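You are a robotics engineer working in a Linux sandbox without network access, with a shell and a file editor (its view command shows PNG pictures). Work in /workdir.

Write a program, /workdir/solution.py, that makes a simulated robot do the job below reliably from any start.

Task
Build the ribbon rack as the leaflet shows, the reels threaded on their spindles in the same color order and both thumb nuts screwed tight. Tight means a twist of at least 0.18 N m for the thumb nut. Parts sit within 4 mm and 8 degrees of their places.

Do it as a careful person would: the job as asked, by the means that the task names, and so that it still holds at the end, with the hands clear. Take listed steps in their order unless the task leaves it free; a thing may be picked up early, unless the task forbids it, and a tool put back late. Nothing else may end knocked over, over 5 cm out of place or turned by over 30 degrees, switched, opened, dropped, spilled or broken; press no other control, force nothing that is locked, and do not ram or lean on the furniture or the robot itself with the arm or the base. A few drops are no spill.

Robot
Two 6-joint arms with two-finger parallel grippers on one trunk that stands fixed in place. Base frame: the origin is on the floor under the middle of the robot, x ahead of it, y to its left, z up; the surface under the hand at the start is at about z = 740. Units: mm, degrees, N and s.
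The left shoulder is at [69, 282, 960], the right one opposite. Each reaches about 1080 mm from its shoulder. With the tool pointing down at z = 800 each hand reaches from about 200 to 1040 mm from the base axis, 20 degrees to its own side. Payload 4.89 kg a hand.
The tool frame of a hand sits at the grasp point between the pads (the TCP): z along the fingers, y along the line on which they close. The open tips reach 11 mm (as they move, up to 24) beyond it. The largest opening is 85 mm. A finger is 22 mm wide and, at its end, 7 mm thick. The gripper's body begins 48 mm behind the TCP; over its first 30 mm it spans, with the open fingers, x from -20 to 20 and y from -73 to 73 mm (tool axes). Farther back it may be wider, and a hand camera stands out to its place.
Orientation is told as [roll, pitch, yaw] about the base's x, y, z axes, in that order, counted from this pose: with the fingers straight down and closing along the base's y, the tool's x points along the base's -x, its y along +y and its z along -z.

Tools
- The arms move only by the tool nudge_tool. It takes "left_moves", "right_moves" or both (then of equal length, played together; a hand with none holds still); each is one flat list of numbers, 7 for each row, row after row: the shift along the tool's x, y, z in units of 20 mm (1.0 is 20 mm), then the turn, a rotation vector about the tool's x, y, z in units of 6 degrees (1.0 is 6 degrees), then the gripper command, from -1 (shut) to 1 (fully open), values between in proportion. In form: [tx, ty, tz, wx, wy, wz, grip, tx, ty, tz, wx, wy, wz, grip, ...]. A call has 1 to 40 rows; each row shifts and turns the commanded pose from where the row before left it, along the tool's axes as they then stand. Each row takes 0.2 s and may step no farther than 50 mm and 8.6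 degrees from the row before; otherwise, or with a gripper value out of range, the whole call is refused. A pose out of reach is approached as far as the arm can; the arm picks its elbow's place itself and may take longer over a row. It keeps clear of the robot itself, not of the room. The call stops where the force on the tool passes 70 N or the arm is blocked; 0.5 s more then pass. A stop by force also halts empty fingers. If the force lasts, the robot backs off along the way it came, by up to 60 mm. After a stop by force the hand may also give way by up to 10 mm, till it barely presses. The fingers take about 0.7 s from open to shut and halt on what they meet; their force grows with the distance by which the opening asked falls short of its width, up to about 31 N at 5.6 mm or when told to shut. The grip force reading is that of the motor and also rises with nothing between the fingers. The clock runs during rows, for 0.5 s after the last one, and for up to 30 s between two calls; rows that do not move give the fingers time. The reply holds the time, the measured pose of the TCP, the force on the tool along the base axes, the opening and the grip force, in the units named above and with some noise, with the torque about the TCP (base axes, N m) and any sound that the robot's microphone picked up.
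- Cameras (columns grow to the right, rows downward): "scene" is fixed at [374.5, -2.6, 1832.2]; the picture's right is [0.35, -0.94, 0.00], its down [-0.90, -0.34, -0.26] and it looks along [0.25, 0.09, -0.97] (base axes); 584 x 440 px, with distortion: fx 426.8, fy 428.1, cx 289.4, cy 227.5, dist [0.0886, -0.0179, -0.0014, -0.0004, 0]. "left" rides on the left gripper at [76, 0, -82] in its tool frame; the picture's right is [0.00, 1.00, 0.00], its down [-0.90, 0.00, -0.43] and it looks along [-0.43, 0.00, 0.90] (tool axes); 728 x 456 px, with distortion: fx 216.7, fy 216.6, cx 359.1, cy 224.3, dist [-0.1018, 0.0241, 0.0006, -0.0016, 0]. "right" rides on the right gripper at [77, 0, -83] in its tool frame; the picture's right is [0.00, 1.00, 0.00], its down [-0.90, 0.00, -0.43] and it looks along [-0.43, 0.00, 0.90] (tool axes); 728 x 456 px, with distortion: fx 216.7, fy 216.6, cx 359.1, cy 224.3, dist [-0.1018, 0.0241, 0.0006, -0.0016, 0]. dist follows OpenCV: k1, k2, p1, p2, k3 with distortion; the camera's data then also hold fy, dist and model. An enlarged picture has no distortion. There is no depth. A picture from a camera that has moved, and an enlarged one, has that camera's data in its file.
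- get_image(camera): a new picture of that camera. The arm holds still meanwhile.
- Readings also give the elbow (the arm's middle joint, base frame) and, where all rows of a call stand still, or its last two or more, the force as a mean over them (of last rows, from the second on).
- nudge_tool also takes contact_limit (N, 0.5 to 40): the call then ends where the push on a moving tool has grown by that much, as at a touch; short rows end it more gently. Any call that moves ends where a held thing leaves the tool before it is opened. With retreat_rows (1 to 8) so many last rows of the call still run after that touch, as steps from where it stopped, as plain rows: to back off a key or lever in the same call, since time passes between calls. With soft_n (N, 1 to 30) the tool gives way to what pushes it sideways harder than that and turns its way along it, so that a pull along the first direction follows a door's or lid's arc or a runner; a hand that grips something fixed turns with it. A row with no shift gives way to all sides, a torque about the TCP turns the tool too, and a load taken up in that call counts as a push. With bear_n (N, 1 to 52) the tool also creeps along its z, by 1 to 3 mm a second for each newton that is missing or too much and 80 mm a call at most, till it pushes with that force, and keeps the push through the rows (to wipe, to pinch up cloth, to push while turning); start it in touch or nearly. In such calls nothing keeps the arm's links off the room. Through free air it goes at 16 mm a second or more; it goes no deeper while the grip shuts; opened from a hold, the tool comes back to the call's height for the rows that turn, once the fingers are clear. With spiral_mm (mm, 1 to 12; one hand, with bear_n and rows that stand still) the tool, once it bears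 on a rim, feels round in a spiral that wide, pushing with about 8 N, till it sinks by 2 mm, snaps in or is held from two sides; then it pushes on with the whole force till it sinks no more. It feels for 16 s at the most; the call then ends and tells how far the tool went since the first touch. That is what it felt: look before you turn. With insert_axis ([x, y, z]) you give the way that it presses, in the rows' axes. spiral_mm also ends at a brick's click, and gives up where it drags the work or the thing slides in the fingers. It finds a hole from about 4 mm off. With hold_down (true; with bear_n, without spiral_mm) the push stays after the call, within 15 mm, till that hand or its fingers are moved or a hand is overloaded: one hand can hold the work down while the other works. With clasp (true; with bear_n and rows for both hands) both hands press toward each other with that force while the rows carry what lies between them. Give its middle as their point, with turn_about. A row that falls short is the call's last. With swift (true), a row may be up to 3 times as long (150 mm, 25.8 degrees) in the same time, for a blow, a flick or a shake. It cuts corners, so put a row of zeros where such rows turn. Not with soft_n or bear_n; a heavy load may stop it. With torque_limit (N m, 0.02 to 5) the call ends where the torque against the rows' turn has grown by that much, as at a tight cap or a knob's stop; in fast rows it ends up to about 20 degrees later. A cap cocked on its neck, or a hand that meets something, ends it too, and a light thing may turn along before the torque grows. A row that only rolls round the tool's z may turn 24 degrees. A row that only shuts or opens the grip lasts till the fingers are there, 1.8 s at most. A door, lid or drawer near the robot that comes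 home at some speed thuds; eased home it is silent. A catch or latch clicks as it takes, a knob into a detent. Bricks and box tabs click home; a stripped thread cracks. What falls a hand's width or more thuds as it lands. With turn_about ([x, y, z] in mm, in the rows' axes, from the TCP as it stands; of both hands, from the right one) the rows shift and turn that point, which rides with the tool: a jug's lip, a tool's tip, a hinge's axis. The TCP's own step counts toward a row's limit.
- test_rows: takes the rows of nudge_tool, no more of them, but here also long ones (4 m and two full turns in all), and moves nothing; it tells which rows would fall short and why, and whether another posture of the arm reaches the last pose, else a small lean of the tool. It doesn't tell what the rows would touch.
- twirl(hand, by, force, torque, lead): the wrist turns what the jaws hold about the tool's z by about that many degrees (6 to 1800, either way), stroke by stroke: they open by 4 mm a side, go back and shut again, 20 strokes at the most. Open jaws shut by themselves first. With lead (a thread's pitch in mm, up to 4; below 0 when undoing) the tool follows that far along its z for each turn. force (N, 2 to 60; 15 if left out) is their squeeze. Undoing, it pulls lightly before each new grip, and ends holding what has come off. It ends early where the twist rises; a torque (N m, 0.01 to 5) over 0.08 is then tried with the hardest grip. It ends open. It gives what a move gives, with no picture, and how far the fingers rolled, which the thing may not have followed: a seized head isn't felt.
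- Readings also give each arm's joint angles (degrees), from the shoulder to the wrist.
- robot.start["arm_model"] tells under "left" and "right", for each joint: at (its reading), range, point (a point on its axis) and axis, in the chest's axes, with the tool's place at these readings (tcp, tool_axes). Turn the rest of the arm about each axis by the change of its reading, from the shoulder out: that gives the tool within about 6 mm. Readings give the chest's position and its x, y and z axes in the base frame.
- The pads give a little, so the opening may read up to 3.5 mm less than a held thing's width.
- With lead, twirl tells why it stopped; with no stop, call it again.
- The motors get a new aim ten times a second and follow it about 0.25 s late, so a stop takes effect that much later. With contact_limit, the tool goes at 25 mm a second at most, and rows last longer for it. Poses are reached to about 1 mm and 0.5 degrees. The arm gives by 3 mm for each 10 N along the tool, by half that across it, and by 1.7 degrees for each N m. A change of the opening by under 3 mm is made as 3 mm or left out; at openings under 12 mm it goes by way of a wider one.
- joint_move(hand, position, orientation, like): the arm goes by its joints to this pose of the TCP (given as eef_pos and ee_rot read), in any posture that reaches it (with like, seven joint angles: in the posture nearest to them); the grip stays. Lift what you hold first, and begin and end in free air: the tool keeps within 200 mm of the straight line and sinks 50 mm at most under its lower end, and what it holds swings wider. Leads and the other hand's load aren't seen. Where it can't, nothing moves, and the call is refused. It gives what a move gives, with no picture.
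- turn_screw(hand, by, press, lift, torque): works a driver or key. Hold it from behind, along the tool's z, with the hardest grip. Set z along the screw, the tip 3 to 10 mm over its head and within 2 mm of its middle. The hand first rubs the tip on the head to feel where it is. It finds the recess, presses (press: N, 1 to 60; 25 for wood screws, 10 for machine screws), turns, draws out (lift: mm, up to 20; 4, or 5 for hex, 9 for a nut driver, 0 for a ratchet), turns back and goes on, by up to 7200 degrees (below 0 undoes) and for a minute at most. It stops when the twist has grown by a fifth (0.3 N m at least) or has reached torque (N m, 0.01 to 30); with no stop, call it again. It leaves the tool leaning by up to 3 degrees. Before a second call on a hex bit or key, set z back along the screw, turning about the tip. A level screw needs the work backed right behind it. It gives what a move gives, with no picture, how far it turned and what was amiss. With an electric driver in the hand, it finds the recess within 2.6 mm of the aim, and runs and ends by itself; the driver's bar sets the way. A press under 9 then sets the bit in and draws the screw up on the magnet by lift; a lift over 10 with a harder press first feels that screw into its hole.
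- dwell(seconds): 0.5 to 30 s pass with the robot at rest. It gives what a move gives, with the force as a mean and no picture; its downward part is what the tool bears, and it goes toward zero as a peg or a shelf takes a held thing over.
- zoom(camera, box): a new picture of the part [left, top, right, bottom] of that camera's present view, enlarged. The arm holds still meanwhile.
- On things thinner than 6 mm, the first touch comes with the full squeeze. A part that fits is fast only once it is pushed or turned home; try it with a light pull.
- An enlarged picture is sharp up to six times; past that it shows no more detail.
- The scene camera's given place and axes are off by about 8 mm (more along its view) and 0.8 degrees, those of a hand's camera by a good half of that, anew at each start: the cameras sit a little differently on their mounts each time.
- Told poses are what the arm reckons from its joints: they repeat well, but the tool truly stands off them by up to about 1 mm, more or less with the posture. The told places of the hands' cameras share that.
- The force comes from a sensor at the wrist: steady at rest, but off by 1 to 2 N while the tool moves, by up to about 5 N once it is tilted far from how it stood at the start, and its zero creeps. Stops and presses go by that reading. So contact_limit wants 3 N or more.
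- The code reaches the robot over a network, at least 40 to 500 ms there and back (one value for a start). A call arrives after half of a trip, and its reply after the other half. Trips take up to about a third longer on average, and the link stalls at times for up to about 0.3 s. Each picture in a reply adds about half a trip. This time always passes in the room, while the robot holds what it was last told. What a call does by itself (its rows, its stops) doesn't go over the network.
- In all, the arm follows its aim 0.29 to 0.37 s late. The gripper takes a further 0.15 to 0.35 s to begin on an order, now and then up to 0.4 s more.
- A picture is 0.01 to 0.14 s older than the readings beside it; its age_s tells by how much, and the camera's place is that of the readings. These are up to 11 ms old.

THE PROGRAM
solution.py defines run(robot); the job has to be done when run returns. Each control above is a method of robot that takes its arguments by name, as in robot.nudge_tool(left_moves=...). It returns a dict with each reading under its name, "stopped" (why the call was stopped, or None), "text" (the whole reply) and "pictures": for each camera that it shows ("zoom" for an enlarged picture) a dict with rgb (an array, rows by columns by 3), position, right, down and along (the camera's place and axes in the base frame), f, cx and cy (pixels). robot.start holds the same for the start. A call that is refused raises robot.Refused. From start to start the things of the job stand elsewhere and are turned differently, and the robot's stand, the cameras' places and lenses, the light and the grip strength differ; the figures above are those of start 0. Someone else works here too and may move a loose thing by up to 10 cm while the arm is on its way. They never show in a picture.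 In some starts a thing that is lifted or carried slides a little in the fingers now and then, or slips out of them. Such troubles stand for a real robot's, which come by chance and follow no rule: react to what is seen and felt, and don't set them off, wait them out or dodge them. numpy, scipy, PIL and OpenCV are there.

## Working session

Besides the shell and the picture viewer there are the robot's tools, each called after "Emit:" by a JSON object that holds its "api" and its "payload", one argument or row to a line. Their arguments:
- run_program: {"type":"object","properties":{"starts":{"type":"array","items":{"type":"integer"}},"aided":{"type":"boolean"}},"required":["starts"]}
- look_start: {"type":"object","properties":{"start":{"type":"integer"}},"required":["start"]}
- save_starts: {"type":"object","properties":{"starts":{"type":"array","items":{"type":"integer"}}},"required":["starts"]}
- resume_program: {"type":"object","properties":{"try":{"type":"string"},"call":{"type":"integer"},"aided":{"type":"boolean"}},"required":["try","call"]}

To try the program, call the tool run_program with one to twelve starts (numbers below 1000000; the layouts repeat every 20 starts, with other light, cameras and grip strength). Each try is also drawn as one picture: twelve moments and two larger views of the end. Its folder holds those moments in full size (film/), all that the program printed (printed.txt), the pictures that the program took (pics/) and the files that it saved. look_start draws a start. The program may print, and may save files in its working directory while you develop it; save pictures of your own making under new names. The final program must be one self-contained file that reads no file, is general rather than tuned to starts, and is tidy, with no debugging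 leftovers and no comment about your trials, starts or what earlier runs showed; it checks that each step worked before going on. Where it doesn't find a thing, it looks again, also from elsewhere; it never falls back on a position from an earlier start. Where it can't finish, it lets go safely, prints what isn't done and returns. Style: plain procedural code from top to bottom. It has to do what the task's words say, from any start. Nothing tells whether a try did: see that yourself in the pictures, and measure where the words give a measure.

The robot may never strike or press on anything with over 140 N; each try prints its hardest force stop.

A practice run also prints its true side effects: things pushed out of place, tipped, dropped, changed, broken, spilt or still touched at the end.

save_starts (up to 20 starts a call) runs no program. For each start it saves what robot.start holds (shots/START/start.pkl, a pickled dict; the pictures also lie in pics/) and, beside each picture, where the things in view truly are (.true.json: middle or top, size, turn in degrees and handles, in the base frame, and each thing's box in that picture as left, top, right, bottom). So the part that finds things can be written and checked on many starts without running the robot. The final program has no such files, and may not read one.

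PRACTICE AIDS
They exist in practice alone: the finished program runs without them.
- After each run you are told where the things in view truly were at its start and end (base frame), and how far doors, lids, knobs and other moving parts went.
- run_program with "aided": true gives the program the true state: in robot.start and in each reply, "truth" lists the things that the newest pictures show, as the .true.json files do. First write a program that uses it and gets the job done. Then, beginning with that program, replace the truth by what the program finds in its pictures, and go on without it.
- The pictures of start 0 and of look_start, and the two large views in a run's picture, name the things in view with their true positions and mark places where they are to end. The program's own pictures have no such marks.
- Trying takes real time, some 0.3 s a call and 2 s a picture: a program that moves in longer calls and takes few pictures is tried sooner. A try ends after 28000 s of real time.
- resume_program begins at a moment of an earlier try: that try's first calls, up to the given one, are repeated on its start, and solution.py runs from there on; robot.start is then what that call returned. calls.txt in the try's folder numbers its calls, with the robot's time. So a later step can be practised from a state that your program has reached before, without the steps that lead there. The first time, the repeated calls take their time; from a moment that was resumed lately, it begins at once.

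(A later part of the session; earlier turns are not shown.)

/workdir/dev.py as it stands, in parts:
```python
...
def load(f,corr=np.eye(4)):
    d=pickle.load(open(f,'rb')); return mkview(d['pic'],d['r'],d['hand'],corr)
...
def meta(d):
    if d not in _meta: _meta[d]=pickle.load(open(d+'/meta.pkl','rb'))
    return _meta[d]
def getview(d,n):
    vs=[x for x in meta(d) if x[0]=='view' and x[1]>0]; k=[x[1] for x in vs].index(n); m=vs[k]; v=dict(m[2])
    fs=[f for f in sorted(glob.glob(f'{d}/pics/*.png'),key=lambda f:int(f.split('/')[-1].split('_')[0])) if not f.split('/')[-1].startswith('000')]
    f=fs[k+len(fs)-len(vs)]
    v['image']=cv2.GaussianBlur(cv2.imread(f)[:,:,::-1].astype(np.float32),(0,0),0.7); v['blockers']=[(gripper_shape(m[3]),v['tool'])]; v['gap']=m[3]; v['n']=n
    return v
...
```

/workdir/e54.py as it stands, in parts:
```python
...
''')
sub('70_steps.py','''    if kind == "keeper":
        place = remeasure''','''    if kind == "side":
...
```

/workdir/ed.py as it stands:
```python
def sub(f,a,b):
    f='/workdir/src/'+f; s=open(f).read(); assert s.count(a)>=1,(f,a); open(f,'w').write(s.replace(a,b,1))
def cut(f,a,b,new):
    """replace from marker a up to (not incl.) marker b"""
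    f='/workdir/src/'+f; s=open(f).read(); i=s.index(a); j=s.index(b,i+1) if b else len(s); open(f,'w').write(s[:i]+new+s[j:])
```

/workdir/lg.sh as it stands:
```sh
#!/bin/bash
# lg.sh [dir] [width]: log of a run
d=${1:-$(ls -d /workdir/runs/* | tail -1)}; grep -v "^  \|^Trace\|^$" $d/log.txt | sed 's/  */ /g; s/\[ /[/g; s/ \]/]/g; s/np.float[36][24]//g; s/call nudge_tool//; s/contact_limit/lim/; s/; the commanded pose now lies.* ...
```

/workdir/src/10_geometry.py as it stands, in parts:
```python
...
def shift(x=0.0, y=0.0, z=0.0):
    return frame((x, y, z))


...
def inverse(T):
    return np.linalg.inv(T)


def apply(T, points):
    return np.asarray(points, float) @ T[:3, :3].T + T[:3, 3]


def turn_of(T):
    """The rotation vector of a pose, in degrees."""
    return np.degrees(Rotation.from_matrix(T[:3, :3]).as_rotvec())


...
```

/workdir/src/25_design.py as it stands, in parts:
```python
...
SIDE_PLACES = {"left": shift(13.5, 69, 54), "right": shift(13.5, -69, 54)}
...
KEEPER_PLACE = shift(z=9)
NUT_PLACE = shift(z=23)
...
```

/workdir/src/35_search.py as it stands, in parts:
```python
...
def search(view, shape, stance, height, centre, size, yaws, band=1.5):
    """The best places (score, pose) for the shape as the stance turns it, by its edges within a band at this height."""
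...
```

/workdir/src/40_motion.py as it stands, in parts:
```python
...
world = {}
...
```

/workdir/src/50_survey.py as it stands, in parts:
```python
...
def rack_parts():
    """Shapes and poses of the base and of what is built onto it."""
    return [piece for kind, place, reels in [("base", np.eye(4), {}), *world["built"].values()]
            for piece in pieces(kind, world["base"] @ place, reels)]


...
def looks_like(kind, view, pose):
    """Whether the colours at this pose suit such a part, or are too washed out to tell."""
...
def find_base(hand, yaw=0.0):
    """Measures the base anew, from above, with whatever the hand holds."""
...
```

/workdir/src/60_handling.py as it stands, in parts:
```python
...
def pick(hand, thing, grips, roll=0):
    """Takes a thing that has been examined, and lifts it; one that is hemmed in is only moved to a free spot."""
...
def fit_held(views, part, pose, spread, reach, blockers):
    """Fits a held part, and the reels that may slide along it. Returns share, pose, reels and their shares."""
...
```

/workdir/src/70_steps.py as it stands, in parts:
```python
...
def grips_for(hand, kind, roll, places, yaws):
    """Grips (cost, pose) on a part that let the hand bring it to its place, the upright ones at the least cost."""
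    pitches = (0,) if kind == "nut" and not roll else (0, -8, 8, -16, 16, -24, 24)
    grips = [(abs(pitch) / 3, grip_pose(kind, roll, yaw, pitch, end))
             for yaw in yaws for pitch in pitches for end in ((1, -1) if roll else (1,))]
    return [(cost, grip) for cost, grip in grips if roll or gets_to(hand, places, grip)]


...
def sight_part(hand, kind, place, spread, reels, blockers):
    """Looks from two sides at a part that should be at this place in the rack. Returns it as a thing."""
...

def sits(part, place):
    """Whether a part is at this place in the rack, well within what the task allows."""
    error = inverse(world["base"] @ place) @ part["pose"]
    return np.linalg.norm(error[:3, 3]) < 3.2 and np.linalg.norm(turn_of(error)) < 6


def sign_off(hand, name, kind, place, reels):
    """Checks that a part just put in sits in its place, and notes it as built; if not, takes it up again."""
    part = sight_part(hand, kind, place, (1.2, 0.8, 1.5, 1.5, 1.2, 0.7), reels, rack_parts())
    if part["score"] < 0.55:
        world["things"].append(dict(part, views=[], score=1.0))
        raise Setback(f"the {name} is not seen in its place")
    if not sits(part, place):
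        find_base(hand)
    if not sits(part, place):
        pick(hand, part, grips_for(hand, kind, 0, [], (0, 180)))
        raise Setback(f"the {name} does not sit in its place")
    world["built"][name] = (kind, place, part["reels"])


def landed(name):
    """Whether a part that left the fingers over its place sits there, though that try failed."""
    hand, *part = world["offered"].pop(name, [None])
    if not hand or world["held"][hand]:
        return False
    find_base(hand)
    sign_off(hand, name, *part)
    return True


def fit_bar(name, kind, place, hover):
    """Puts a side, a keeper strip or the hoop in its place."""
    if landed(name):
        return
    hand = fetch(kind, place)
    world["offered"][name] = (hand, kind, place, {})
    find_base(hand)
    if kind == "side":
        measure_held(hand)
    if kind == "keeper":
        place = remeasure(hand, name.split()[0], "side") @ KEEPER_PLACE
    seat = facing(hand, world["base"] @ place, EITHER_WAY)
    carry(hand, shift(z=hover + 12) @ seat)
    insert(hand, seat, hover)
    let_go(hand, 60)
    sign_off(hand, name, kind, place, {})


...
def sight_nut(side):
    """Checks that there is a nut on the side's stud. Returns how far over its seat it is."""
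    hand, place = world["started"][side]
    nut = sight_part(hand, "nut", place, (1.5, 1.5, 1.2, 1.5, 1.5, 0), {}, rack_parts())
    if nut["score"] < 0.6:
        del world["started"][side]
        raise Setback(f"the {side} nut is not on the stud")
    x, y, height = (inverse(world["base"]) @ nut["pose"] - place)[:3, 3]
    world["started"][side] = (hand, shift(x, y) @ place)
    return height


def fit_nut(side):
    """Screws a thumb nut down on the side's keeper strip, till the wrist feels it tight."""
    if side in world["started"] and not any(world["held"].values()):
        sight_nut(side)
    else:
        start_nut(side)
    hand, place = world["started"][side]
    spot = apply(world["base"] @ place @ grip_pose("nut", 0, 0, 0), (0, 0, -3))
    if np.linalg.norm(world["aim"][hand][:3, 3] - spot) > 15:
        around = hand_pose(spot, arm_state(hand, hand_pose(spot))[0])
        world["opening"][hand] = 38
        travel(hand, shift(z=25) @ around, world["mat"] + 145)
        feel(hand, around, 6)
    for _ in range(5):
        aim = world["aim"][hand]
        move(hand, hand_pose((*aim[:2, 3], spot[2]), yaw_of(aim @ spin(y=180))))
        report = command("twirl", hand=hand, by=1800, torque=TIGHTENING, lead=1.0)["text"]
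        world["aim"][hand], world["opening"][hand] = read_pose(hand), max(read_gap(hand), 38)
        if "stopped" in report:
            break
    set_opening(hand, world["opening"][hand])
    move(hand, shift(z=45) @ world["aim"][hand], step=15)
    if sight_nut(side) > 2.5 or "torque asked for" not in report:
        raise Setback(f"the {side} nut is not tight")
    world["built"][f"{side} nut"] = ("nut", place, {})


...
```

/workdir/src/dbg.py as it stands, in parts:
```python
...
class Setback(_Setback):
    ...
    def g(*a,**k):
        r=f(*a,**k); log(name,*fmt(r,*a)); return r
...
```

```bash
cd /workdir && ./lg.sh runs/046_start296 200 | grep -v "LAG\|choose_grip" | awk 'NR<=14{print} /step 9/{p=1} p' | head -60; ./lg.sh runs/046_start296 200 | grep "examine right reel"
```

```text
[0 0s] === step 0 prepare ()
[13 24s] calibrate right [0.3 0.23 3.39 -0.06 0.17 0.24] [636.16 -0.86 769.89 0. 0. -0.44]
[16 28s] survey right (-90, 0) 
[18 37s] survey right (-90, -200) 
[20 45s] survey right (-90, -400) 
[22 54s] survey right (110, -310) 
[35 84s] calibrate left [-1.89 -2. 3.28 -0.17 0.73 0.13] [635.21 -2.17 770. 0. 0. -0.01]
[38 88s] survey left (-90, 200) 
[40 97s] survey left (-90, 380) 
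[40 97s] prepare reel/yellow@644,-420,770 t0 0.99 reel/purple@755,-410,770 t0 0.97 reel/blue@601,-277,770 t0 0.97 reel/orange@470,-191,770 t0 0.96 keeper@521,315,764 t0 0.90 reel/pink@492,-108,770 t0 
[40 97s] === step 1 fit_side ('right',)
[40 97s] landed right side False
[44 108s] examine left side@676,152,820 t0 0.79 -> ('side@676,153,820 t0 0.83', 0.9, 'TE', '[0.8 -2. 0.9]')
[48 124s]  left {'lim': 6} [675.2, 153.2, 813.2] F [-0.4, 0.6, 0.7] gap 30.4 | 
[504 1321s] === step 9 fit_hoop ()
[504 1321s] landed hoop False
[508 1326s] examine left hoop@484,176,790 t0 0.85 -> ('hoop@486,183,798 t0 0.93', 0.92, 'TE', '[0.9 -2.1 0.3]')
[512 1337s]  left {'lim': 6} [485.1, 182.1, 814.0] F [-1.0, 0.7, 0.1] gap 19.5 | 
[514 1340s] pick left hoop@486,183,798 t0 0.83 [485.96 182.92 797.79 0.06 0.08 89.92] gap 5.7 share 1.0
[518 1349s] measure_held left hoop [-0.01 -0.83 -14.44 -0.48 4.04 -179.61] 1.0 TE [1.9 -0.9 1.5]
[521 1356s] find_base [635.55 -2.58 770.43 0. 0. -0.12] 0.96
[524 1362s] measure_held left hoop [0. -0.01 -14.77 -0.4 1.38 -179.48] 1.0 TE [0.3 -2.5 1.]
[526 1365s] measure_held left hoop [0. -0.45 -14.89 0.48 -2.19 179.87] 0.99 TE [0.3 -2.3 0.7]
[528 1367s] measure_held left hoop [0.37 -0.16 -14.81 -0.43 1.78 -179.49] 1.0 TE [-0.1 -2.5 1.3]
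[528 1367s] line_up left err [-0.05 -0.09 0.37] [0.08 0.17 0.41]
[529 1373s]  left {'lim': 5.0} [563.2, -2.5, 817.6] F [-0.1, 0.4, 0.1] gap 5.7 | row 23: touch
[529 1373s] lower high 0.37
[535 1384s] sight_part hoop [0.85 -3.18 0.2 4.25 -0.06 -0.02] 0.98 TE [0.5 -1.6 0.2]
[537 1387s] find_base [635.53 -2.27 770.32 0. 0. -0.11] 0.86
[541 1396s]  left {'lim': 6} [567.2, -1.9, 819.2] F [-1.1, 0.6, -0.2] gap 20.0 | 
[543 1399s] pick left hoop@566,-2,803 t4 0.88 [566.23 -1.59 802.62 3.39 3.28 89.81] gap 6.0 share 1.0
[543 1399s] SETBACK the hoop does not sit in its place
[545 1402s] landed hoop False
[549 1411s] measure_held left hoop [0.26 -1.01 -15.92 -0.44 1.34 -179.61] 0.99 TE [1.4 -1.6 1.3]
[552 1417s] find_base [635.61 -2.42 770.55 0. 0. -0.1] 0.95
[555 1424s] measure_held left hoop [0.18 -0.34 -15.93 0.6 0.77 179.84] 0.97 TE [-0.3 -2.3 1.7]
[557 1426s] measure_held left hoop [0.22 -0.42 -16.14 0.54 -0.1 179.84] 0.96 TE [0.4 -2.8 1.6]
[559 1429s] measure_held left hoop [0.23 -0.44 -15.66 0.5 0.74 179.87] 0.96 TE [-0.2 -2. 1.]
[561 1431s] measure_held left hoop [0.19 -0.11 -15.96 0.59 0.46 179.89] 0.99 TE [0.6 -2.7 1.5]
[561 1431s] line_up left err [0.47 0.54 -0.5] [0.18 -0.01 0.19]
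[562 1437s]  left {'lim': 5.0} [563.6, -2.2, 819.1] F [-0.3, 0.5, 0.7] gap 6.0 | row 23: touch
[562 1437s] lower high 0.6
[568 1448s] sight_part hoop [0.61 -0.01 0.69 -0.22 -0.13 0.19] 0.95 TE [0.2 -1.6 1.7]
[569 1453s] real time 1332.8031044006348
[110 236s] examine right reel/purple@755,-410,770 t0 0.97 -> ('reel/purple@756,-410,770 t0 1.07', 1.11, 'TE', '[0.8 -1. 0.1]', 0.04, 0.33)
[135 283s] examine right reel/blue@601,-277,770 t0 0.97 -> ('reel/blue@601,-277,770 t0 1.07', 1.11, 'TE', '[1. -0.6 -0.1]', 0.03, 0.35)
[162 332s] examine right reel/pink@492,-108,770 t0 0.90 -> ('reel/pink@493,-109,771 t0 1.07', 1.12, 'TE', '[1.2 -0.5 0.7]', 0.08, 0.49)
[187 380s] examine right reel/black@529,-366,770 t0 0.81 -> ('reel/black@529,-365,770 t0 1.07', 1.11, 'TE', '[0.9 -0.6 0.4]', 0.02, 0.3)
[242 488s] examine right reel/orange@470,-191,770 t0 0.96 -> ('reel/yellow@472,-191,770 t0 1.08', 1.12, 'TE', '[1.2 -0.4 0.2]', 0.19, 0.19)
[267 537s] examine right reel/red@787,-286,762 t0 0.86 -> ('reel/red@787,-286,767 t11 1.01', 1.05, 'TE', '[0.8 -0.8 0.3]', 0.04, 0.33)
[277 553s] examine right reel/red@787,-286,767 t11 0.91 -> ('reel/red@787,-286,767 t10 1.01', 1.04, 'TE', '[0.8 -0.7 0.2]', 0.04, 0.33)
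[304 601s] examine right reel/yellow@644,-420,770 t0 0.99 -> ('reel/yellow@645,-421,771 t0 1.07', 1.11, 'TE', '[0.9 -0.8 0.5]', 0.02, 0.35)
[330 652s] examine right reel/green@702,-180,770 t0 0.75 -> ('reel/green@701,-181,770 t0 1.08', 1.12, 'TE', '[1.2 -0.6 0.2]', 0.09, 0.39)
```

```bash
cd /workdir && ./lg.sh runs/046_start280 200 | grep -v "LAG" | awk '/step 5/{p=1} /step 6/{p=0} p' | head -60
```

```text
[383 743s] === step 5 fit_keeper ('right',)
[383 743s] landed right keeper False
[387 750s] examine left keeper@730,344,764 t0 0.84 -> ('keeper@732,343,765 t0 0.93', 0.98, 'TE', '[-0.3 -0.7 1.]')
[387 750s] choose_grip 14 [0. -0. 16.54 0. -0. 180.] room 8
[391 759s]  left {'lim': 6} [732.0, 343.2, 781.2] F [1.2, 0.6, -0.1] gap 24.8 | 
[393 763s] pick left keeper@732,343,765 t0 0.83 [731.73 343.29 764.72 -0.05 -0.1 173.79] gap 15.8 share 1.0
[394 766s]  left {} [755.5, 229.7, 940.5] F [0.9, 0.6, -0.2] gap 0.0 | heard: thud / row 13: the held thing left the tool
[394 766s] SETBACK the keeper slipped out of the left hand
[398 771s] find_base [734.09 49.72 771.07 0. 0. 0.32] 0.95
[402 776s] sight_part keeper [0.22 0.07 -8.04 1.79 0.43 0.13] 0.72 TE [4.1 -254.9 54.3]
[404 778s] find_base [734. 49.59 771.03 0. 0. 0.35] 0.94
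[404 778s] choose_grip 14 [-0. 0. 16.54 0. -0. 0.] room 2.1
[406 781s] SETBACK the keeper is no longer where it was
[409 785s] landed right keeper False
[414 791s] examine left keeper@755,230,765 t0 1.00 -> None
[418 807s] examine left keeper@738,236,756 t0 0.70 -> ('keeper@740,237,773 t24 0.86', 0.92, 'TE', '[-0.7 -0.3 1.5]')
[418 807s] choose_grip 14 [-0. 0. 16.54 0. -0. 0.] room -1.4
[422 820s]  left {'lim': 6} [733.0, 239.6, 790.0] F [-0.5, 1.2, 0.9] gap 24.8 | row 4: touch
[422 820s] SETBACK the fingers met something on the way to the keeper
[425 826s] landed right keeper False
[429 831s] examine left keeper@740,237,773 t24 0.76 -> ('keeper@740,237,773 t25 0.87', 0.92, 'TE', '[-0.6 -0.6 1.5]')
[429 831s] choose_grip 14 [-0. 0. 16.54 0. -0. 0.] room -7.6
[429 831s] choose_grip 210 [16. -8.73 21.48 20.83 -0. 0.] room 8
[433 844s]  left {'lim': 6} [748.3, 245.0, 797.9] F [0.8, 1.3, 0.0] gap 24.8 | 
[435 847s] SETBACK the fingers missed the keeper
[438 852s] landed right keeper False
[442 858s] examine left keeper@740,237,773 t25 0.77 -> ('keeper@740,238,772 t23 0.86', 0.92, 'TE', '[-0.9 -0.7 1.1]')
[442 858s] choose_grip 14 [-0. 0. 16.54 0. -0. 0.] room -7.7
[442 858s] choose_grip 210 [16. -8.73 21.48 20.83 -0. 0.] room 8
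[446 871s]  left {'lim': 6} [749.4, 245.7, 796.7] F [0.7, 0.8, 0.1] gap 25.2 | 
[448 875s] SETBACK the fingers missed the keeper
[451 880s] landed right keeper False
[455 885s] examine left keeper@740,238,772 t23 0.76 -> ('keeper@741,238,772 t19 0.85', 0.91, 'TE', '[-0.6 -0.1 0.3]')
[455 885s] choose_grip 14 [-0. 0. 16.54 0. -0. 0.] room -7.1
[455 885s] choose_grip 210 [16. -8.73 21.48 20.83 -0. 0.] room 8
[459 897s]  left {'lim': 6} [751.3, 245.4, 797.0] F [0.6, 0.4, 0.3] gap 24.8 | 
[461 901s] SETBACK the fingers missed the keeper
[464 906s] landed right keeper False
[468 910s] examine left keeper@741,238,772 t19 0.75 -> ('keeper@741,238,772 t19 0.87', 0.9, 'TE', '[-0. -0.5 0.7]')
[468 910s] choose_grip 14 [-0. 0. 16.54 0. -0. 0.] room -7.2
[468 910s] choose_grip 210 [32. -4.44 19.41 10.42 -0. 0.] room 8
[472 922s]  left {'lim': 6} [760.3, 259.2, 796.1] F [0.5, 1.1, 0.3] gap 24.8 | 
[476 936s]  left {'lim': 5} [695.7, 295.3, 783.8] F [0.9, 0.6, 1.2] gap 16.6 | row 30: touch
[478 940s] put_down left
[478 940s] SETBACK the keeper was hemmed in
[481 944s] landed right keeper False
[485 949s] examine left keeper@664,300,764 t0 1.00 -> ('keeper@663,299,765 t0 0.95', 0.99, 'TE', '[-0.8 -0.7 0.8]')
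[485 949s] choose_grip 14 [-0. 0. 16.54 0. -0. 0.] room 8
[489 959s]  left {'lim': 6} [663.2, 299.9, 780.3] F [0.8, 0.8, 0.0] gap 24.8 | 
[491 962s] pick left keeper@663,299,765 t0 0.85 [663.2 299.28 764.57 0.07 -0.02 0.63] gap 15.8 share 1.0
[493 967s] find_base [734.3 49.32 771.21 0. 0. 0.33] 0.89
[497 972s] sight_part side [-0.5 0.04 -0.11 -0.02 -0.02 0.26] 0.96 TE [-1.3 -0.6 1.6]
[500 976s] measure_held left keeper [0.76 0.97 -15.39 -0.14 -0.26 0.25] 0.91 TE [-0.1 -0.2 1.]
[502 978s] measure_held left keeper [0.48 0.82 -15.99 -0.13 -0.19 0.27] 0.92 TE [-0.4 -0.5 1.3]
[502 978s] line_up left err [-0.03 0.06 -0.09] [0.19 0.22 -0.02]
[503 984s]  left {'lim': 5.0} [747.5, -20.4, 849.4] F [1.1, 1.4, 0.5] gap 15.8 | row 20: touch
[503 984s] lower high -0.69
[509 991s] sight_part keeper [-0.01 -0.74 -0.09 0.04 0.17 0.08] 0.96 TE [-0.3 -0.3 1.3]
```

```bash
cd /workdir && grep -h "sight_part" runs/04[0-6]*/log.txt | sed 's/  */ /g; s/\[ /[/g' | python3 -c "
import sys,re,collections,numpy as np
S=collections.defaultdict(list)
for l in sys.stdin:
    m=re.search(r'sight_part (\w+) \[(.*?)\] (\S+)',l); q=np.array(m.group(2).split(),float); S[m.group(1)].append((float(m.group(3)),*q))
for k,v in S.items():
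    v=np.array(v); g=v[v[:,0]>0.55]; print(k,len(v),np.sort(v[:,0])[:14],'max dev',np.abs(g[:,1:]).max(0).round(1),'p95',np.percentile(np.abs(g[:,1:]),95,axis=0).round(1))
"
cat > t24.py <<'E'
from dev import *
import re,sys
for d in sorted(glob.glob('runs/04[56]*')):
    out=[]
    for step,kind,place,spread in ((5,'keeper',SIDE_PLACES['right']@KEEPER_PLACE,(1.2, 0.8, 1.5, 1.5, 1.2, 0.7)),(6,'keeper',SIDE_PLACES['left']@KEEPER_PLACE,(1.2, 0.8, 1.5, 1.5, 1.2, 0.7)),
          (7,'nut',SIDE_PLACES['right']@NUT_PLACE,(1.5, 1.5, 1.2, 1.5, 1.5, 0)),(8,'nut',SIDE_PLACES['left']@NUT_PLACE,(1.5, 1.5, 1.2, 1.5, 1.5, 0))):
        w=pickle.load(open(f'{d}/ck{step}.pkl','rb')); n0=w['NC']; w2=pickle.load(open(f'{d}/ck{step+1}.pkl','rb')); world.clear(); world.update(w); world['base']=w2['base']
        F=[x for x in meta(d) if x[0]=='fit' and x[2]==('side' if kind=='keeper' else 'stud') and x[1] and n0<x[1][0]<w2['NC'] and len(x[1])==2]
        if not F: continue
        views=[getview(d,n) for n in F[0][1]]; part={'kind':kind,'reels':{}}; pose=world['base']@place
        r=[fit_held(views,part,shift(z=rise)@pose,loose*np.array(spread),3*loose,rack_parts()) for rise,loose in ((0,1),(4,1),(0,2.5))]
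        out.append(kind+' '+' '.join(f"{x[0]:.2f}/{(x[1]-pose)[2,3]:.0f}" for x in r))
    print(d[-3:],' | '.join(out),flush=True)
E
python3 t24.py
```

```text
side 144 [0.18 0.23 0.77 0.79 0.8  0.83 0.83 0.84 0.84 0.84 0.85 0.86 0.86 0.86] max dev [2.1 3.7 1.1 0.8 0.9 0.9] p95 [1.3 0.6 0.6 0.6 0.4 0.4]
spindle 68 [0.85 0.86 0.86 0.87 0.88 0.88 0.88 0.88 0.88 0.88 0.88 0.88 0.89 0.89] max dev [1.6 1.6 2.  0.  0.5 0.6] p95 [1.2 1.4 1.  0.  0.3 0.5]
keeper 73 [0.72 0.77 0.78 0.88 0.89 0.91 0.91 0.91 0.91 0.92 0.93 0.93 0.93 0.94] max dev [1.  1.6 9.  1.8 0.8 0.5] p95 [0.8 0.8 0.8 0.7 0.6 0.3]
stud 81 [0.   0.12 0.13 0.13 0.14 0.14 0.15 0.15 0.15 0.83 0.87 0.88 0.88 0.88] max dev [2.  1.  0.  0.2 0.  0. ] p95 [1.4 0.6 0.  0.1 0.  0. ]
nut 69 [0.76 0.79 0.88 0.88 0.89 0.89 0.9  0.9  0.9  0.91 0.91 0.91 0.91 0.92] max dev [2.4 0.8 2.4 1.4 1.9 0. ] p95 [1.4 0.6 2.1 0.9 1.6 0. ]
hoop 35 [0.92 0.95 0.95 0.96 0.96 0.96 0.96 0.96 0.96 0.96 0.96 0.96 0.97 0.97] max dev [1.  3.2 1.4 4.3 0.4 0.5] p95 [0.9 2.9 1.3 4.1 0.3 0.4]
263 keeper 0.52/-3 0.31/2 0.58/-6 | keeper 0.52/-2 0.27/1 0.53/-6 | nut 0.33/1 0.32/4 0.39/-1 | nut 0.35/-0 0.37/4 0.38/2
264 keeper 0.40/-2 0.32/3 0.42/-2 | keeper 0.48/0 0.42/2 0.70/-9 | nut 0.33/-2 0.31/4 0.35/-3 | nut 0.29/-1 0.32/5 0.35/1
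266 keeper 0.50/-0 0.39/2 0.53/-6 | keeper 0.52/-2 0.41/3 0.71/-9 | nut 0.35/1 0.35/4 0.40/1 | nut 0.36/-0 0.35/5 0.33/-2
268 keeper 0.70/-7 0.43/2 0.80/-8 | keeper 0.62/-3 0.50/-1 0.51/-8 | nut 0.38/-1 0.38/5 0.40/-1 | nut 0.41/-0 0.44/4 0.40/2
269 keeper 0.44/-1 0.42/3 0.66/-8 | keeper 0.57/-1 0.41/3 0.52/-7 | nut 0.47/-1 0.40/4 0.44/2 | nut 0.37/1 0.35/3 0.40/0
273 keeper 0.55/-3 0.44/4 0.34/-0 | keeper 0.56/1 0.49/2 0.74/-8 | nut 0.64/-1 0.65/4 0.67/1 | nut 0.50/-1 0.47/2 0.51/0
275 keeper 0.51/-2 0.39/2 0.82/-9 | keeper 0.45/-1 0.37/2 0.65/-8 | nut 0.34/0 0.34/5 0.32/-1 | nut 0.38/-0 0.32/4 0.39/-3
279 keeper 0.46/-0 0.40/3 0.30/-1 | keeper 0.54/-1 0.45/1 0.59/-7 | nut 0.29/-0 0.29/4 0.37/-4 | nut 0.34/0 0.36/3 0.38/-3
280 keeper 0.51/-2 0.54/5 0.46/-0 | keeper 0.66/-4 0.52/2 0.58/-6 | nut 0.64/-0 0.69/3 0.68/-3 | nut 0.51/1 0.47/4 0.51/3
281 keeper 0.43/-1 0.40/1 0.72/-8 | keeper 0.52/-2 0.40/0 0.80/-9 | nut 0.32/-0 0.31/4 0.33/0 | nut 0.36/-0 0.34/3 0.36/2
282 keeper 0.53/-2 0.53/3 0.74/-8 | keeper 0.49/0 0.39/2 0.65/-8 | nut 0.44/-0 0.43/4 0.49/0 | nut 0.46/-0 0.48/4 0.49/1
285 keeper 0.47/-2 0.37/4 0.52/-8 | keeper 0.48/-1 0.45/4 0.39/-4 | nut 0.44/-1 0.46/4 0.47/-2 | nut 0.35/-0 0.31/3 0.34/-1
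287 keeper 0.46/-1 0.59/2 0.75/-8 | keeper 0.65/-1 0.50/0 0.83/-9 | nut 0.49/1 0.50/5 0.49/2 | nut 0.49/0 0.47/4 0.48/-1
290 keeper 0.52/-1 0.46/2 0.48/-3 | keeper 0.49/-0 0.43/2 0.61/-5 | nut 0.34/0 0.34/4 0.35/-1 | nut 0.43/0 0.39/3 0.45/-3
291 keeper 0.45/-2 0.41/3 0.75/-8 | keeper 0.54/-1 0.41/1 0.52/-8 | nut 0.34/-0 0.32/4 0.37/-0 | nut 0.33/1 0.33/4 0.34/2
292 keeper 0.57/-2 0.45/3 0.61/-6 | keeper 0.58/-3 0.52/1 0.68/-7 | nut 0.43/0 0.42/5 0.44/0 | nut 0.35/1 0.36/5 0.43/-2
294 keeper 0.47/-3 0.44/1 0.46/-5 | keeper 0.66/-3 0.50/1 0.75/-8 | nut 0.37/0 0.42/5 0.42/1 | nut 0.34/-1 0.39/4 0.37/1
296 keeper 0.58/-1 0.46/1 0.51/-4 | keeper 0.57/-1 0.52/1 0.43/-4 | nut 0.57/-1 0.59/5 0.60/1 | nut 0.53/-0 0.49/3 0.52/2
297 keeper 0.57/-2 0.46/3 0.78/-8 | keeper 0.54/-2 0.40/3 0.60/-8 | nut 0.41/-0 0.38/3 0.42/5 | nut 0.42/0 0.42/3 0.46/3
298 keeper 0.51/-3 0.35/4 0.78/-9 | keeper 0.63/-2 0.44/1 0.83/-9 | nut 0.32/-1 0.28/4 0.34/-3 | nut 0.36/-1 0.31/4 0.35/0
```

```bash
cd /workdir && grep "sight_part \(nut\|keeper\|side\)" runs/0[34]*/log.txt | sed 's/  */ /g; s/\[ /[/g' | awk '{for(i=1;i<=NF;i++) if($i ~ /\]$/ && i>4){ if($(i+1)<0.82 && $(i+1)>0.3) print; break}}' | cut -c6-150 | tail -30
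cat > t25.py <<'E'
from dev import *
for d in sorted(glob.glob('runs/04[356]*')):
    out=[]
    for step,kind,place in ((5,'keeper',SIDE_PLACES['right']@KEEPER_PLACE),(6,'keeper',SIDE_PLACES['left']@KEEPER_PLACE),(7,'nut',SIDE_PLACES['right']@NUT_PLACE),(8,'nut',SIDE_PLACES['left']@NUT_PLACE)):
        try: w=pickle.load(open(f'{d}/ck{step}.pkl','rb')); n0=w['NC']; w2=pickle.load(open(f'{d}/ck{step+1}.pkl','rb'))
        except: continue
        world.clear(); world.update(w); world['base']=w2['base']
        F=[x for x in meta(d) if x[0]=='fit' and x[2]==('side' if kind=='keeper' else 'stud') and x[1] and n0<x[1][0]<w2['NC'] and len(x[1])==2]
        G=[x for x in meta(d) if x[0]=='fit' and x[2]==kind and x[1] and n0<x[1][0]<=w2['NC'] and len(x[1])==2]
        if not F: continue
        pose=world['base']@place
        out.append(kind+' absent '+''.join('+-'[not looks_like(kind,getview(d,n),pose)] for n in F[-1][1])+' present '+''.join('+-'[not looks_like(kind,getview(d,n),G[-1][4])] for n in G[-1][1]))
    print(d[-3:],' | '.join(out),flush=True)
E
python3 t25.py
```

```text
031_start41/log.txt:[390 776s] sight_part side [0.94 0.53 0.14 -0.04 0. -0.05] 0.75 TE [-0.5 -0.1 0.9]
038_start212/log.txt:[433 870s] sight_part keeper [0.02 0.19 -8.67 2.88 0.37 0. ] 0.75 TE [219.7 -381. 64.1]
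039_start227/log.txt:[401 770s] sight_part keeper [1.16 -0.03 -8.88 1.29 -0.06 -0.01] 0.71 TE [102.8 -346.6 60.1]
040_start237/log.txt:[409 857s] sight_part side [-2.09 0.29 -0.13 -0.27 0.01 0.15] 0.8 TE [-0.2 0.7 1.1]
040_start239/log.txt:[91 249s] sight_part side [1.17 -0.78 0.51 0.59 0.07 -0.02] 0.79 TE [0.7 0.2 2.9]
040_start239/log.txt:[583 1770s] sight_part nut [0.49 -0.03 1.46 0.41 -0.48 0. ] 0.76
040_start239/log.txt:[594 1802s] sight_part nut [-0.09 0.21 2.3 1.39 -0.28 0. ] 0.79
040_start247/log.txt:[423 882s] sight_part keeper [-0.41 0.02 -9.03 -1.42 0.17 0.03] 0.77 TE [-1.1 137.6 -8.7]
043_start220/log.txt:[93 225s] sight_part side [1.22 3.71 -0.07 -0.57 -0.02 -0.92] 0.77 TE [0.2 -0.2 0.3]
043_start221/log.txt:[366 744s] sight_part keeper [-0.2 0.16 -7.75 0.22 0.47 -0.13] 0.78 TE [3.5 -285.7 54. ]
046_start280/log.txt:[402 776s] sight_part keeper [0.22 0.07 -8.04 1.79 0.43 0.13] 0.72 TE [4.1 -254.9 54.3]
220 keeper absent -- present ++ | keeper absent ++ present +- | nut absent -+ present ++ | nut absent ++ present ++
221 keeper absent -+ present ++ | keeper absent ++ present ++ | nut absent -- present ++ | nut absent ++ present ++
242 keeper absent +- present ++ | keeper absent ++ present ++ | nut absent +- present ++ | nut absent -- present ++
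253 keeper absent +- present ++ | keeper absent -- present +- | nut absent ++ present ++ | nut absent ++ present ++
259 keeper absent +- present ++ | keeper absent -- present ++ | nut absent -+ present ++
265 keeper absent ++ present ++ | keeper absent ++ present ++
263 keeper absent +- present ++ | keeper absent +- present ++ | nut absent -- present ++ | nut absent -- present ++
264 keeper absent +- present ++ | keeper absent -- present +- | nut absent +- present ++ | nut absent -- present ++
266 keeper absent ++ present ++ | keeper absent ++ present ++ | nut absent +- present ++ | nut absent -+ present ++
268 keeper absent ++ present ++ | keeper absent ++ present ++ | nut absent ++ present ++ | nut absent ++ present ++
269 keeper absent ++ present ++ | keeper absent ++ present ++ | nut absent -- present -+ | nut absent -+ present ++
273 keeper absent ++ present ++ | keeper absent +- present +- | nut absent -+ present ++ | nut absent ++ present ++
275 keeper absent +- present ++ | keeper absent ++ present ++ | nut absent +- present ++ | nut absent ++ present ++
279 keeper absent +- present ++ | keeper absent -- present ++ | nut absent ++ present ++ | nut absent +- present ++
280 keeper absent ++ present ++ | keeper absent +- present ++ | nut absent -+ present ++ | nut absent -+ present ++
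281 keeper absent ++ present ++ | keeper absent +- present ++ | nut absent +- present ++ | nut absent ++ present ++
282 keeper absent +- present ++ | keeper absent ++ present ++ | nut absent +- present ++ | nut absent -- present ++
285 keeper absent +- present ++ | keeper absent ++ present ++ | nut absent -+ present ++ | nut absent ++ present ++
287 keeper absent +- present ++ | keeper absent ++ present +- | nut absent +- present ++ | nut absent -+ present ++
290 keeper absent +- present ++ | keeper absent +- present +- | nut absent +- present ++ | nut absent +- present ++
291 keeper absent -- present ++ | keeper absent ++ present ++ | nut absent +- present ++ | nut absent ++ present ++
292 keeper absent -+ present ++ | keeper absent -+ present ++ | nut absent -- present ++ | nut absent ++ present ++
294 keeper absent -+ present ++ | keeper absent ++ present ++ | nut absent -- present -+ | nut absent -- present ++
296 keeper absent +- present ++ | keeper absent ++ present ++ | nut absent ++ present ++ | nut absent +- present ++
297 keeper absent +- present ++ | keeper absent -- present +- | nut absent -- present ++ | nut absent +- present ++
298 keeper absent +- present ++ | keeper absent ++ present +- | nut absent +- present ++ | nut absent ++ present ++
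```

```bash
cd /workdir && ./lg.sh runs/040_start239 170 | grep -v "LAG" | awk '/step 8/{p=1} /step 9/{p=0} p' | tail -22;  grep -h "sight_part nut" runs/0[34]*/log.txt | sed 's/  */ /g; s/\[ /[/g' | awk '{print $7}' | sort -n | tr '\n' ' '
```

```text
[557 1564s] pick left nut@375,-192,753 t35 0.67 [375.07 -191.8 752.97 27.14 -27.72 -87.05] gap 25.3 share 0.71
[559 1570s] find_base [584.92 -49.84 770.67 0. 0. 0.72] 0.87
[563 1576s] sight_part stud [1.35 0.22 -0.03 -0.06 0. -0.] 0.93
[566 1582s] measure_held left nut [-1.25 0. -13.76 -0.06 -9.91 0.02] 0.97
[568 1586s] measure_held left nut [-0.95 -0.21 -13.78 -0.12 -10.04 0.04] 0.99
[568 1586s] line_up left err [-0.34 -0.25 -0.25] [-0.16 0.16 0.16]
[569 1589s]  left {'lim': 3} [601.3, 18.0, 873.9] F [-1.4, 0.8, 0.0] gap 25.3 | row 5: touch
[569 1589s] lower high 6.85
[570 1594s]  left {'bear_n': 3} [597.2, 21.3, 868.2] F [2.4, -1.0, 2.8] gap 25.6 | 
[571 1602s]  left {'bear_n': 3} [597.4, 18.8, 866.4] F [4.4, -1.0, 3.8] gap 25.3 | 
[574 1668s] call twirl left {'hand': 'left', 'by': 1800, 'torque': 0.25, 'lead': 1.0} [597.9, 18.7, 864.5] F [-0.7, 0.4, -0.2] gap 38.4 | fingers rolled: 920.0 / strokes:
[576 1734s] call twirl left {'hand': 'left', 'by': 1800, 'torque': 0.25, 'lead': 1.0} [598.7, 20.3, 865.7] F [-0.7, -0.2, 0.0] gap 38.4 | fingers rolled: 900.0 / strokes:
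[578 1761s] call twirl left {'hand': 'left', 'by': 1800, 'torque': 0.25, 'lead': 1.0} [599.0, 19.8, 865.9] F [-0.4, -0.2, -0.6] gap 38.4 | fingers rolled: 105.0 / strokes
[583 1770s] sight_part nut [0.49 -0.03 1.46 0.41 -0.48 0.] 0.76
[583 1770s] SETBACK the left nut is not tight
[587 1779s]  left {'lim': 6} [599.6, 20.1, 864.7] F [-0.8, -0.3, -0.2] gap 38.4 | 
[589 1794s] call twirl left {'hand': 'left', 'by': 1800, 'torque': 0.25, 'lead': 1.0} [600.0, 20.1, 865.0] F [-0.6, 0.6, 0.2] gap 38.7 | fingers rolled: 0.0 / strokes: 2 
[594 1802s] sight_part nut [-0.09 0.21 2.3 1.39 -0.28 0.] 0.79
[594 1802s] SETBACK the left nut is not tight
[598 1811s]  left {'lim': 6} [599.3, 20.0, 866.0] F [-0.6, 0.1, -0.1] gap 38.7 | 
[600 1826s] call twirl left {'hand': 'left', 'by': 1800, 'torque': 0.25, 'lead': 1.0} [599.1, 19.7, 866.1] F [-0.9, 0.0, -0.3] gap 38.7 | fingers rolled: 1.0 / strokes: 2
[605 1834s] sight_part nut [-0.57 -0.79 -2.01 0.34 1.77 -0.] 0.9
-3.09 -2.55 -2.46 -2.43 -2.41 -2.29 -2.15 -2.06 -2.06 -2.05 -2.03 -2.01 -2.01 -2. -1.98 -1.93 -1.92 -1.82 -1.8 -1.8 -1.8 -1.79 -1.76 -1.76 -1.7 -1.69 -1.67 -1.66 -1.6 -1.51 -1.5 -1.49 -1.35 -1.25 -1.24 -1.23 -1.06 -0.98 -0.8 -0.77 -0.75 -0.64 -0.57 -0.5 -0.45 -0.42 -0.38 -0.27 -0.25 -0.18 -0.18 -0.13 -0.12 -0.11 -0.1 -0.09 -0.02 -0. 0.01 0.04 0.05 0.12 0.12 0.12 0.17 0.18 0.25 0.26 0.28 0.29 0.32 0.36 0.38 0.38 0.44 0.44 0.56 0.57 0.69 0.71 0.71 0.74 0.83 0.84 0.88 0.93 0.93 0.97 1.06 1.06 1.21 1.33 1.46 2.3 
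```

```bash
cd /workdir && cat > e55.py <<'E'
from ed import *
cut('70_steps.py','def sits(','def fit_bar(','''def sits(part, place):
    """Whether a part is at this place in the rack, well within what the task allows."""
    error = inverse(world["base"] @ place) @ part["pose"]
    return np.linalg.norm(apply(error, (0, 0, -10))) < 3.2 and np.linalg.norm(turn_of(error)) < 6


def sign_off(hand, name, kind, place, reels, least=0.6):
    """Checks that a part just put in sits in its place, and notes it as built; if not, takes it up again."""
    part = sight_part(hand, kind, place, (1.2, 0.8, 1.5, 1.5, 1.2, 0.7), reels, rack_parts())
    # An outline that is found well below the place is that of the part underneath.
    if part["score"] < least or (part["pose"] - world["base"] @ place)[2, 3] < -3:
        world["things"].append(dict(part, views=[], score=1.0))
        raise Setback(f"the {name} is not seen in its place")
    if not sits(part, place):
        find_base(hand)
    if not sits(part, place):
        pick(hand, part, grips_for(hand, kind, 0, [], (0, 180)))
        raise Setback(f"the {name} does not sit in its place")
    world["built"][name] = (kind, place, part["reels"])


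def landed(name):
    """Whether a part that left the fingers over its place sits there, though that try failed."""
    hand, *part = world["offered"].pop(name, [None])
    if not hand or world["held"][hand]:
        return False
    find_base(hand)
    sign_off(hand, name, *part, least=0.76)
    return True


''')
sub('70_steps.py','if nut["score"] < 0.6:','if nut["score"] < 0.72:')
sub('70_steps.py','if sight_nut(side) > 2.5 or','if sight_nut(side) > 3 or')
E
python3 e55.py; cat src/20_shapes.py | sed -n 60,124p
```

```text
        top0, top1 = x0 + 2 * (x0 > -50), x1 - 2 * (x1 < 50)
        boxes += [((x0, -7.9, -25), (x1, 7.9, -2)), ((top0, -7.9, -3), (top1, 7.9, 0))]
        lines += rectangle(top0, top1, -7.9, 7.9, 0)
    for x0, x1 in ((-41.3, -30.6), (30.6, 41.3)):
        lines += rectangle(x0, x1, -7.9, 7.9, -2)[1::2] + uprights(x0, x1, -7.9, 7.9, -24, -2)
    return make_shape(boxes, [(2, (0, 0, 9), 2.9, 9)], lines)


def stud_shape():
    """What shows of a side's stud above the keeper strip, in the side's frame."""
    return make_shape(rods=[(2, (0, 0, 13.5), 2.9, 4)], rings=[(2, (0, 0, 18), 2.5)], spacing=0.7, round_about=2)


def keeper_shape():
    """A keeper strip with its two feet; the origin is on its top, in the hole."""
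    boxes = [((-57.9, -7.9, -9), (57.9, 7.9, 0))]
    lines = rectangle(-57.9, 57.9, -7.9, 7.9, 0) + rectangle(-57.9, 57.9, -7.9, 7.9, -9)
    lines += uprights(-57.9, 57.9, -7.9, 7.9, -9, 0)
    for x0, x1 in ((-40.5, -31.5), (31.5, 40.5)):
        boxes.append(((x0, -7, -15.5), (x1, 7, -8)))
        lines += rectangle(x0, x1, -7, 7, -15.5) + uprights(x0, x1, -7, 7, -15.5, -9)
    return make_shape(boxes, lines=lines, rings=[(2, (0, 0, 0), 3.6), (2, (0, 0, -9), 3.6)])


def spindle_shape():
    """A spindle along x, with its collar in the middle and its tapered ends."""
    rods = [(0, (0, 0, 0), 4.5, 81), (0, (0, 0, 0), 8.9, 13)]
    rings = [(0, (s * x, 0, 0), radius) for s in (-1, 1) for x, radius in ((14, 8), (86, 2.4))]
    return make_shape(rods=rods, rings=rings, round_about=0)


def hoop_shape():
    """The guide hoop; the origin is in the middle of its bar, which runs along x."""
    angles = np.radians([0, 30, 60, 90])
    bend = np.stack([40 + 8 * np.sin(angles), 0 * angles, 8 * np.cos(angles) - 8], 1)
    wires = [(a * (s, 1, 1), b * (s, 1, 1), 3) for a, b in zip(bend, bend[1:]) for s in (-1, 1)]
    rods = [(0, (0, 0, 0), 3, 40), (2, (-48, 0, -29), 3, 21), (2, (48, 0, -29), 3, 21)]
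    return make_shape(rods=rods, wires=wires, spacing=1.5)


def reel_shape():
    """A reel; the origin is in the middle of one face."""
    rings = [(2, (0, 0, z), radius) for z in (0, -22) for radius in (6, 15, 25, 28)]
    return make_shape(rods=[(2, (0, 0, -11), 27.2, 11)], rings=rings, spacing=3.0, round_about=2)


def nut_shape():
    """A thumb nut; the origin is in the middle of its top, and its boss is underneath."""
    rings = [(2, (0, 0, z), radius) for z, radius in ((0, 3.8), (0, 12.4), (-9.4, 12.8), (-13.8, 7), (-14, 3.8))]
    return make_shape(rods=[(2, (0, 0, -5), 12.7, 4.5), (2, (0, 0, -7), 6.9, 6.8)], rings=rings, spacing=1.2,
                      round_about=2)


def base_shape():
    """The base; the origin is in the middle of its top, and the hoop's holes lie toward -x."""
    lines = rectangle(-87.5, 87.5, -98, 98, 0)
    for s in (-1, 1):
        lines += rectangle(-45.1, 72.1, s * 60.5, s * 77.5, 0)
    return make_shape([((-87.5, -98, -22), (87.5, 98, 0))], lines=lines,
                      rings=[(2, (-72.5, s * 48, 0), 3.6) for s in (-1, 1)], spacing=2.0)


SHAPES = {"base": base_shape(), "side": side_shape(), "spindle": spindle_shape(), "reel": reel_shape(),
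          "keeper": keeper_shape(), "nut": nut_shape(), "hoop": hoop_shape(),
          "stud": stud_shape()}
```

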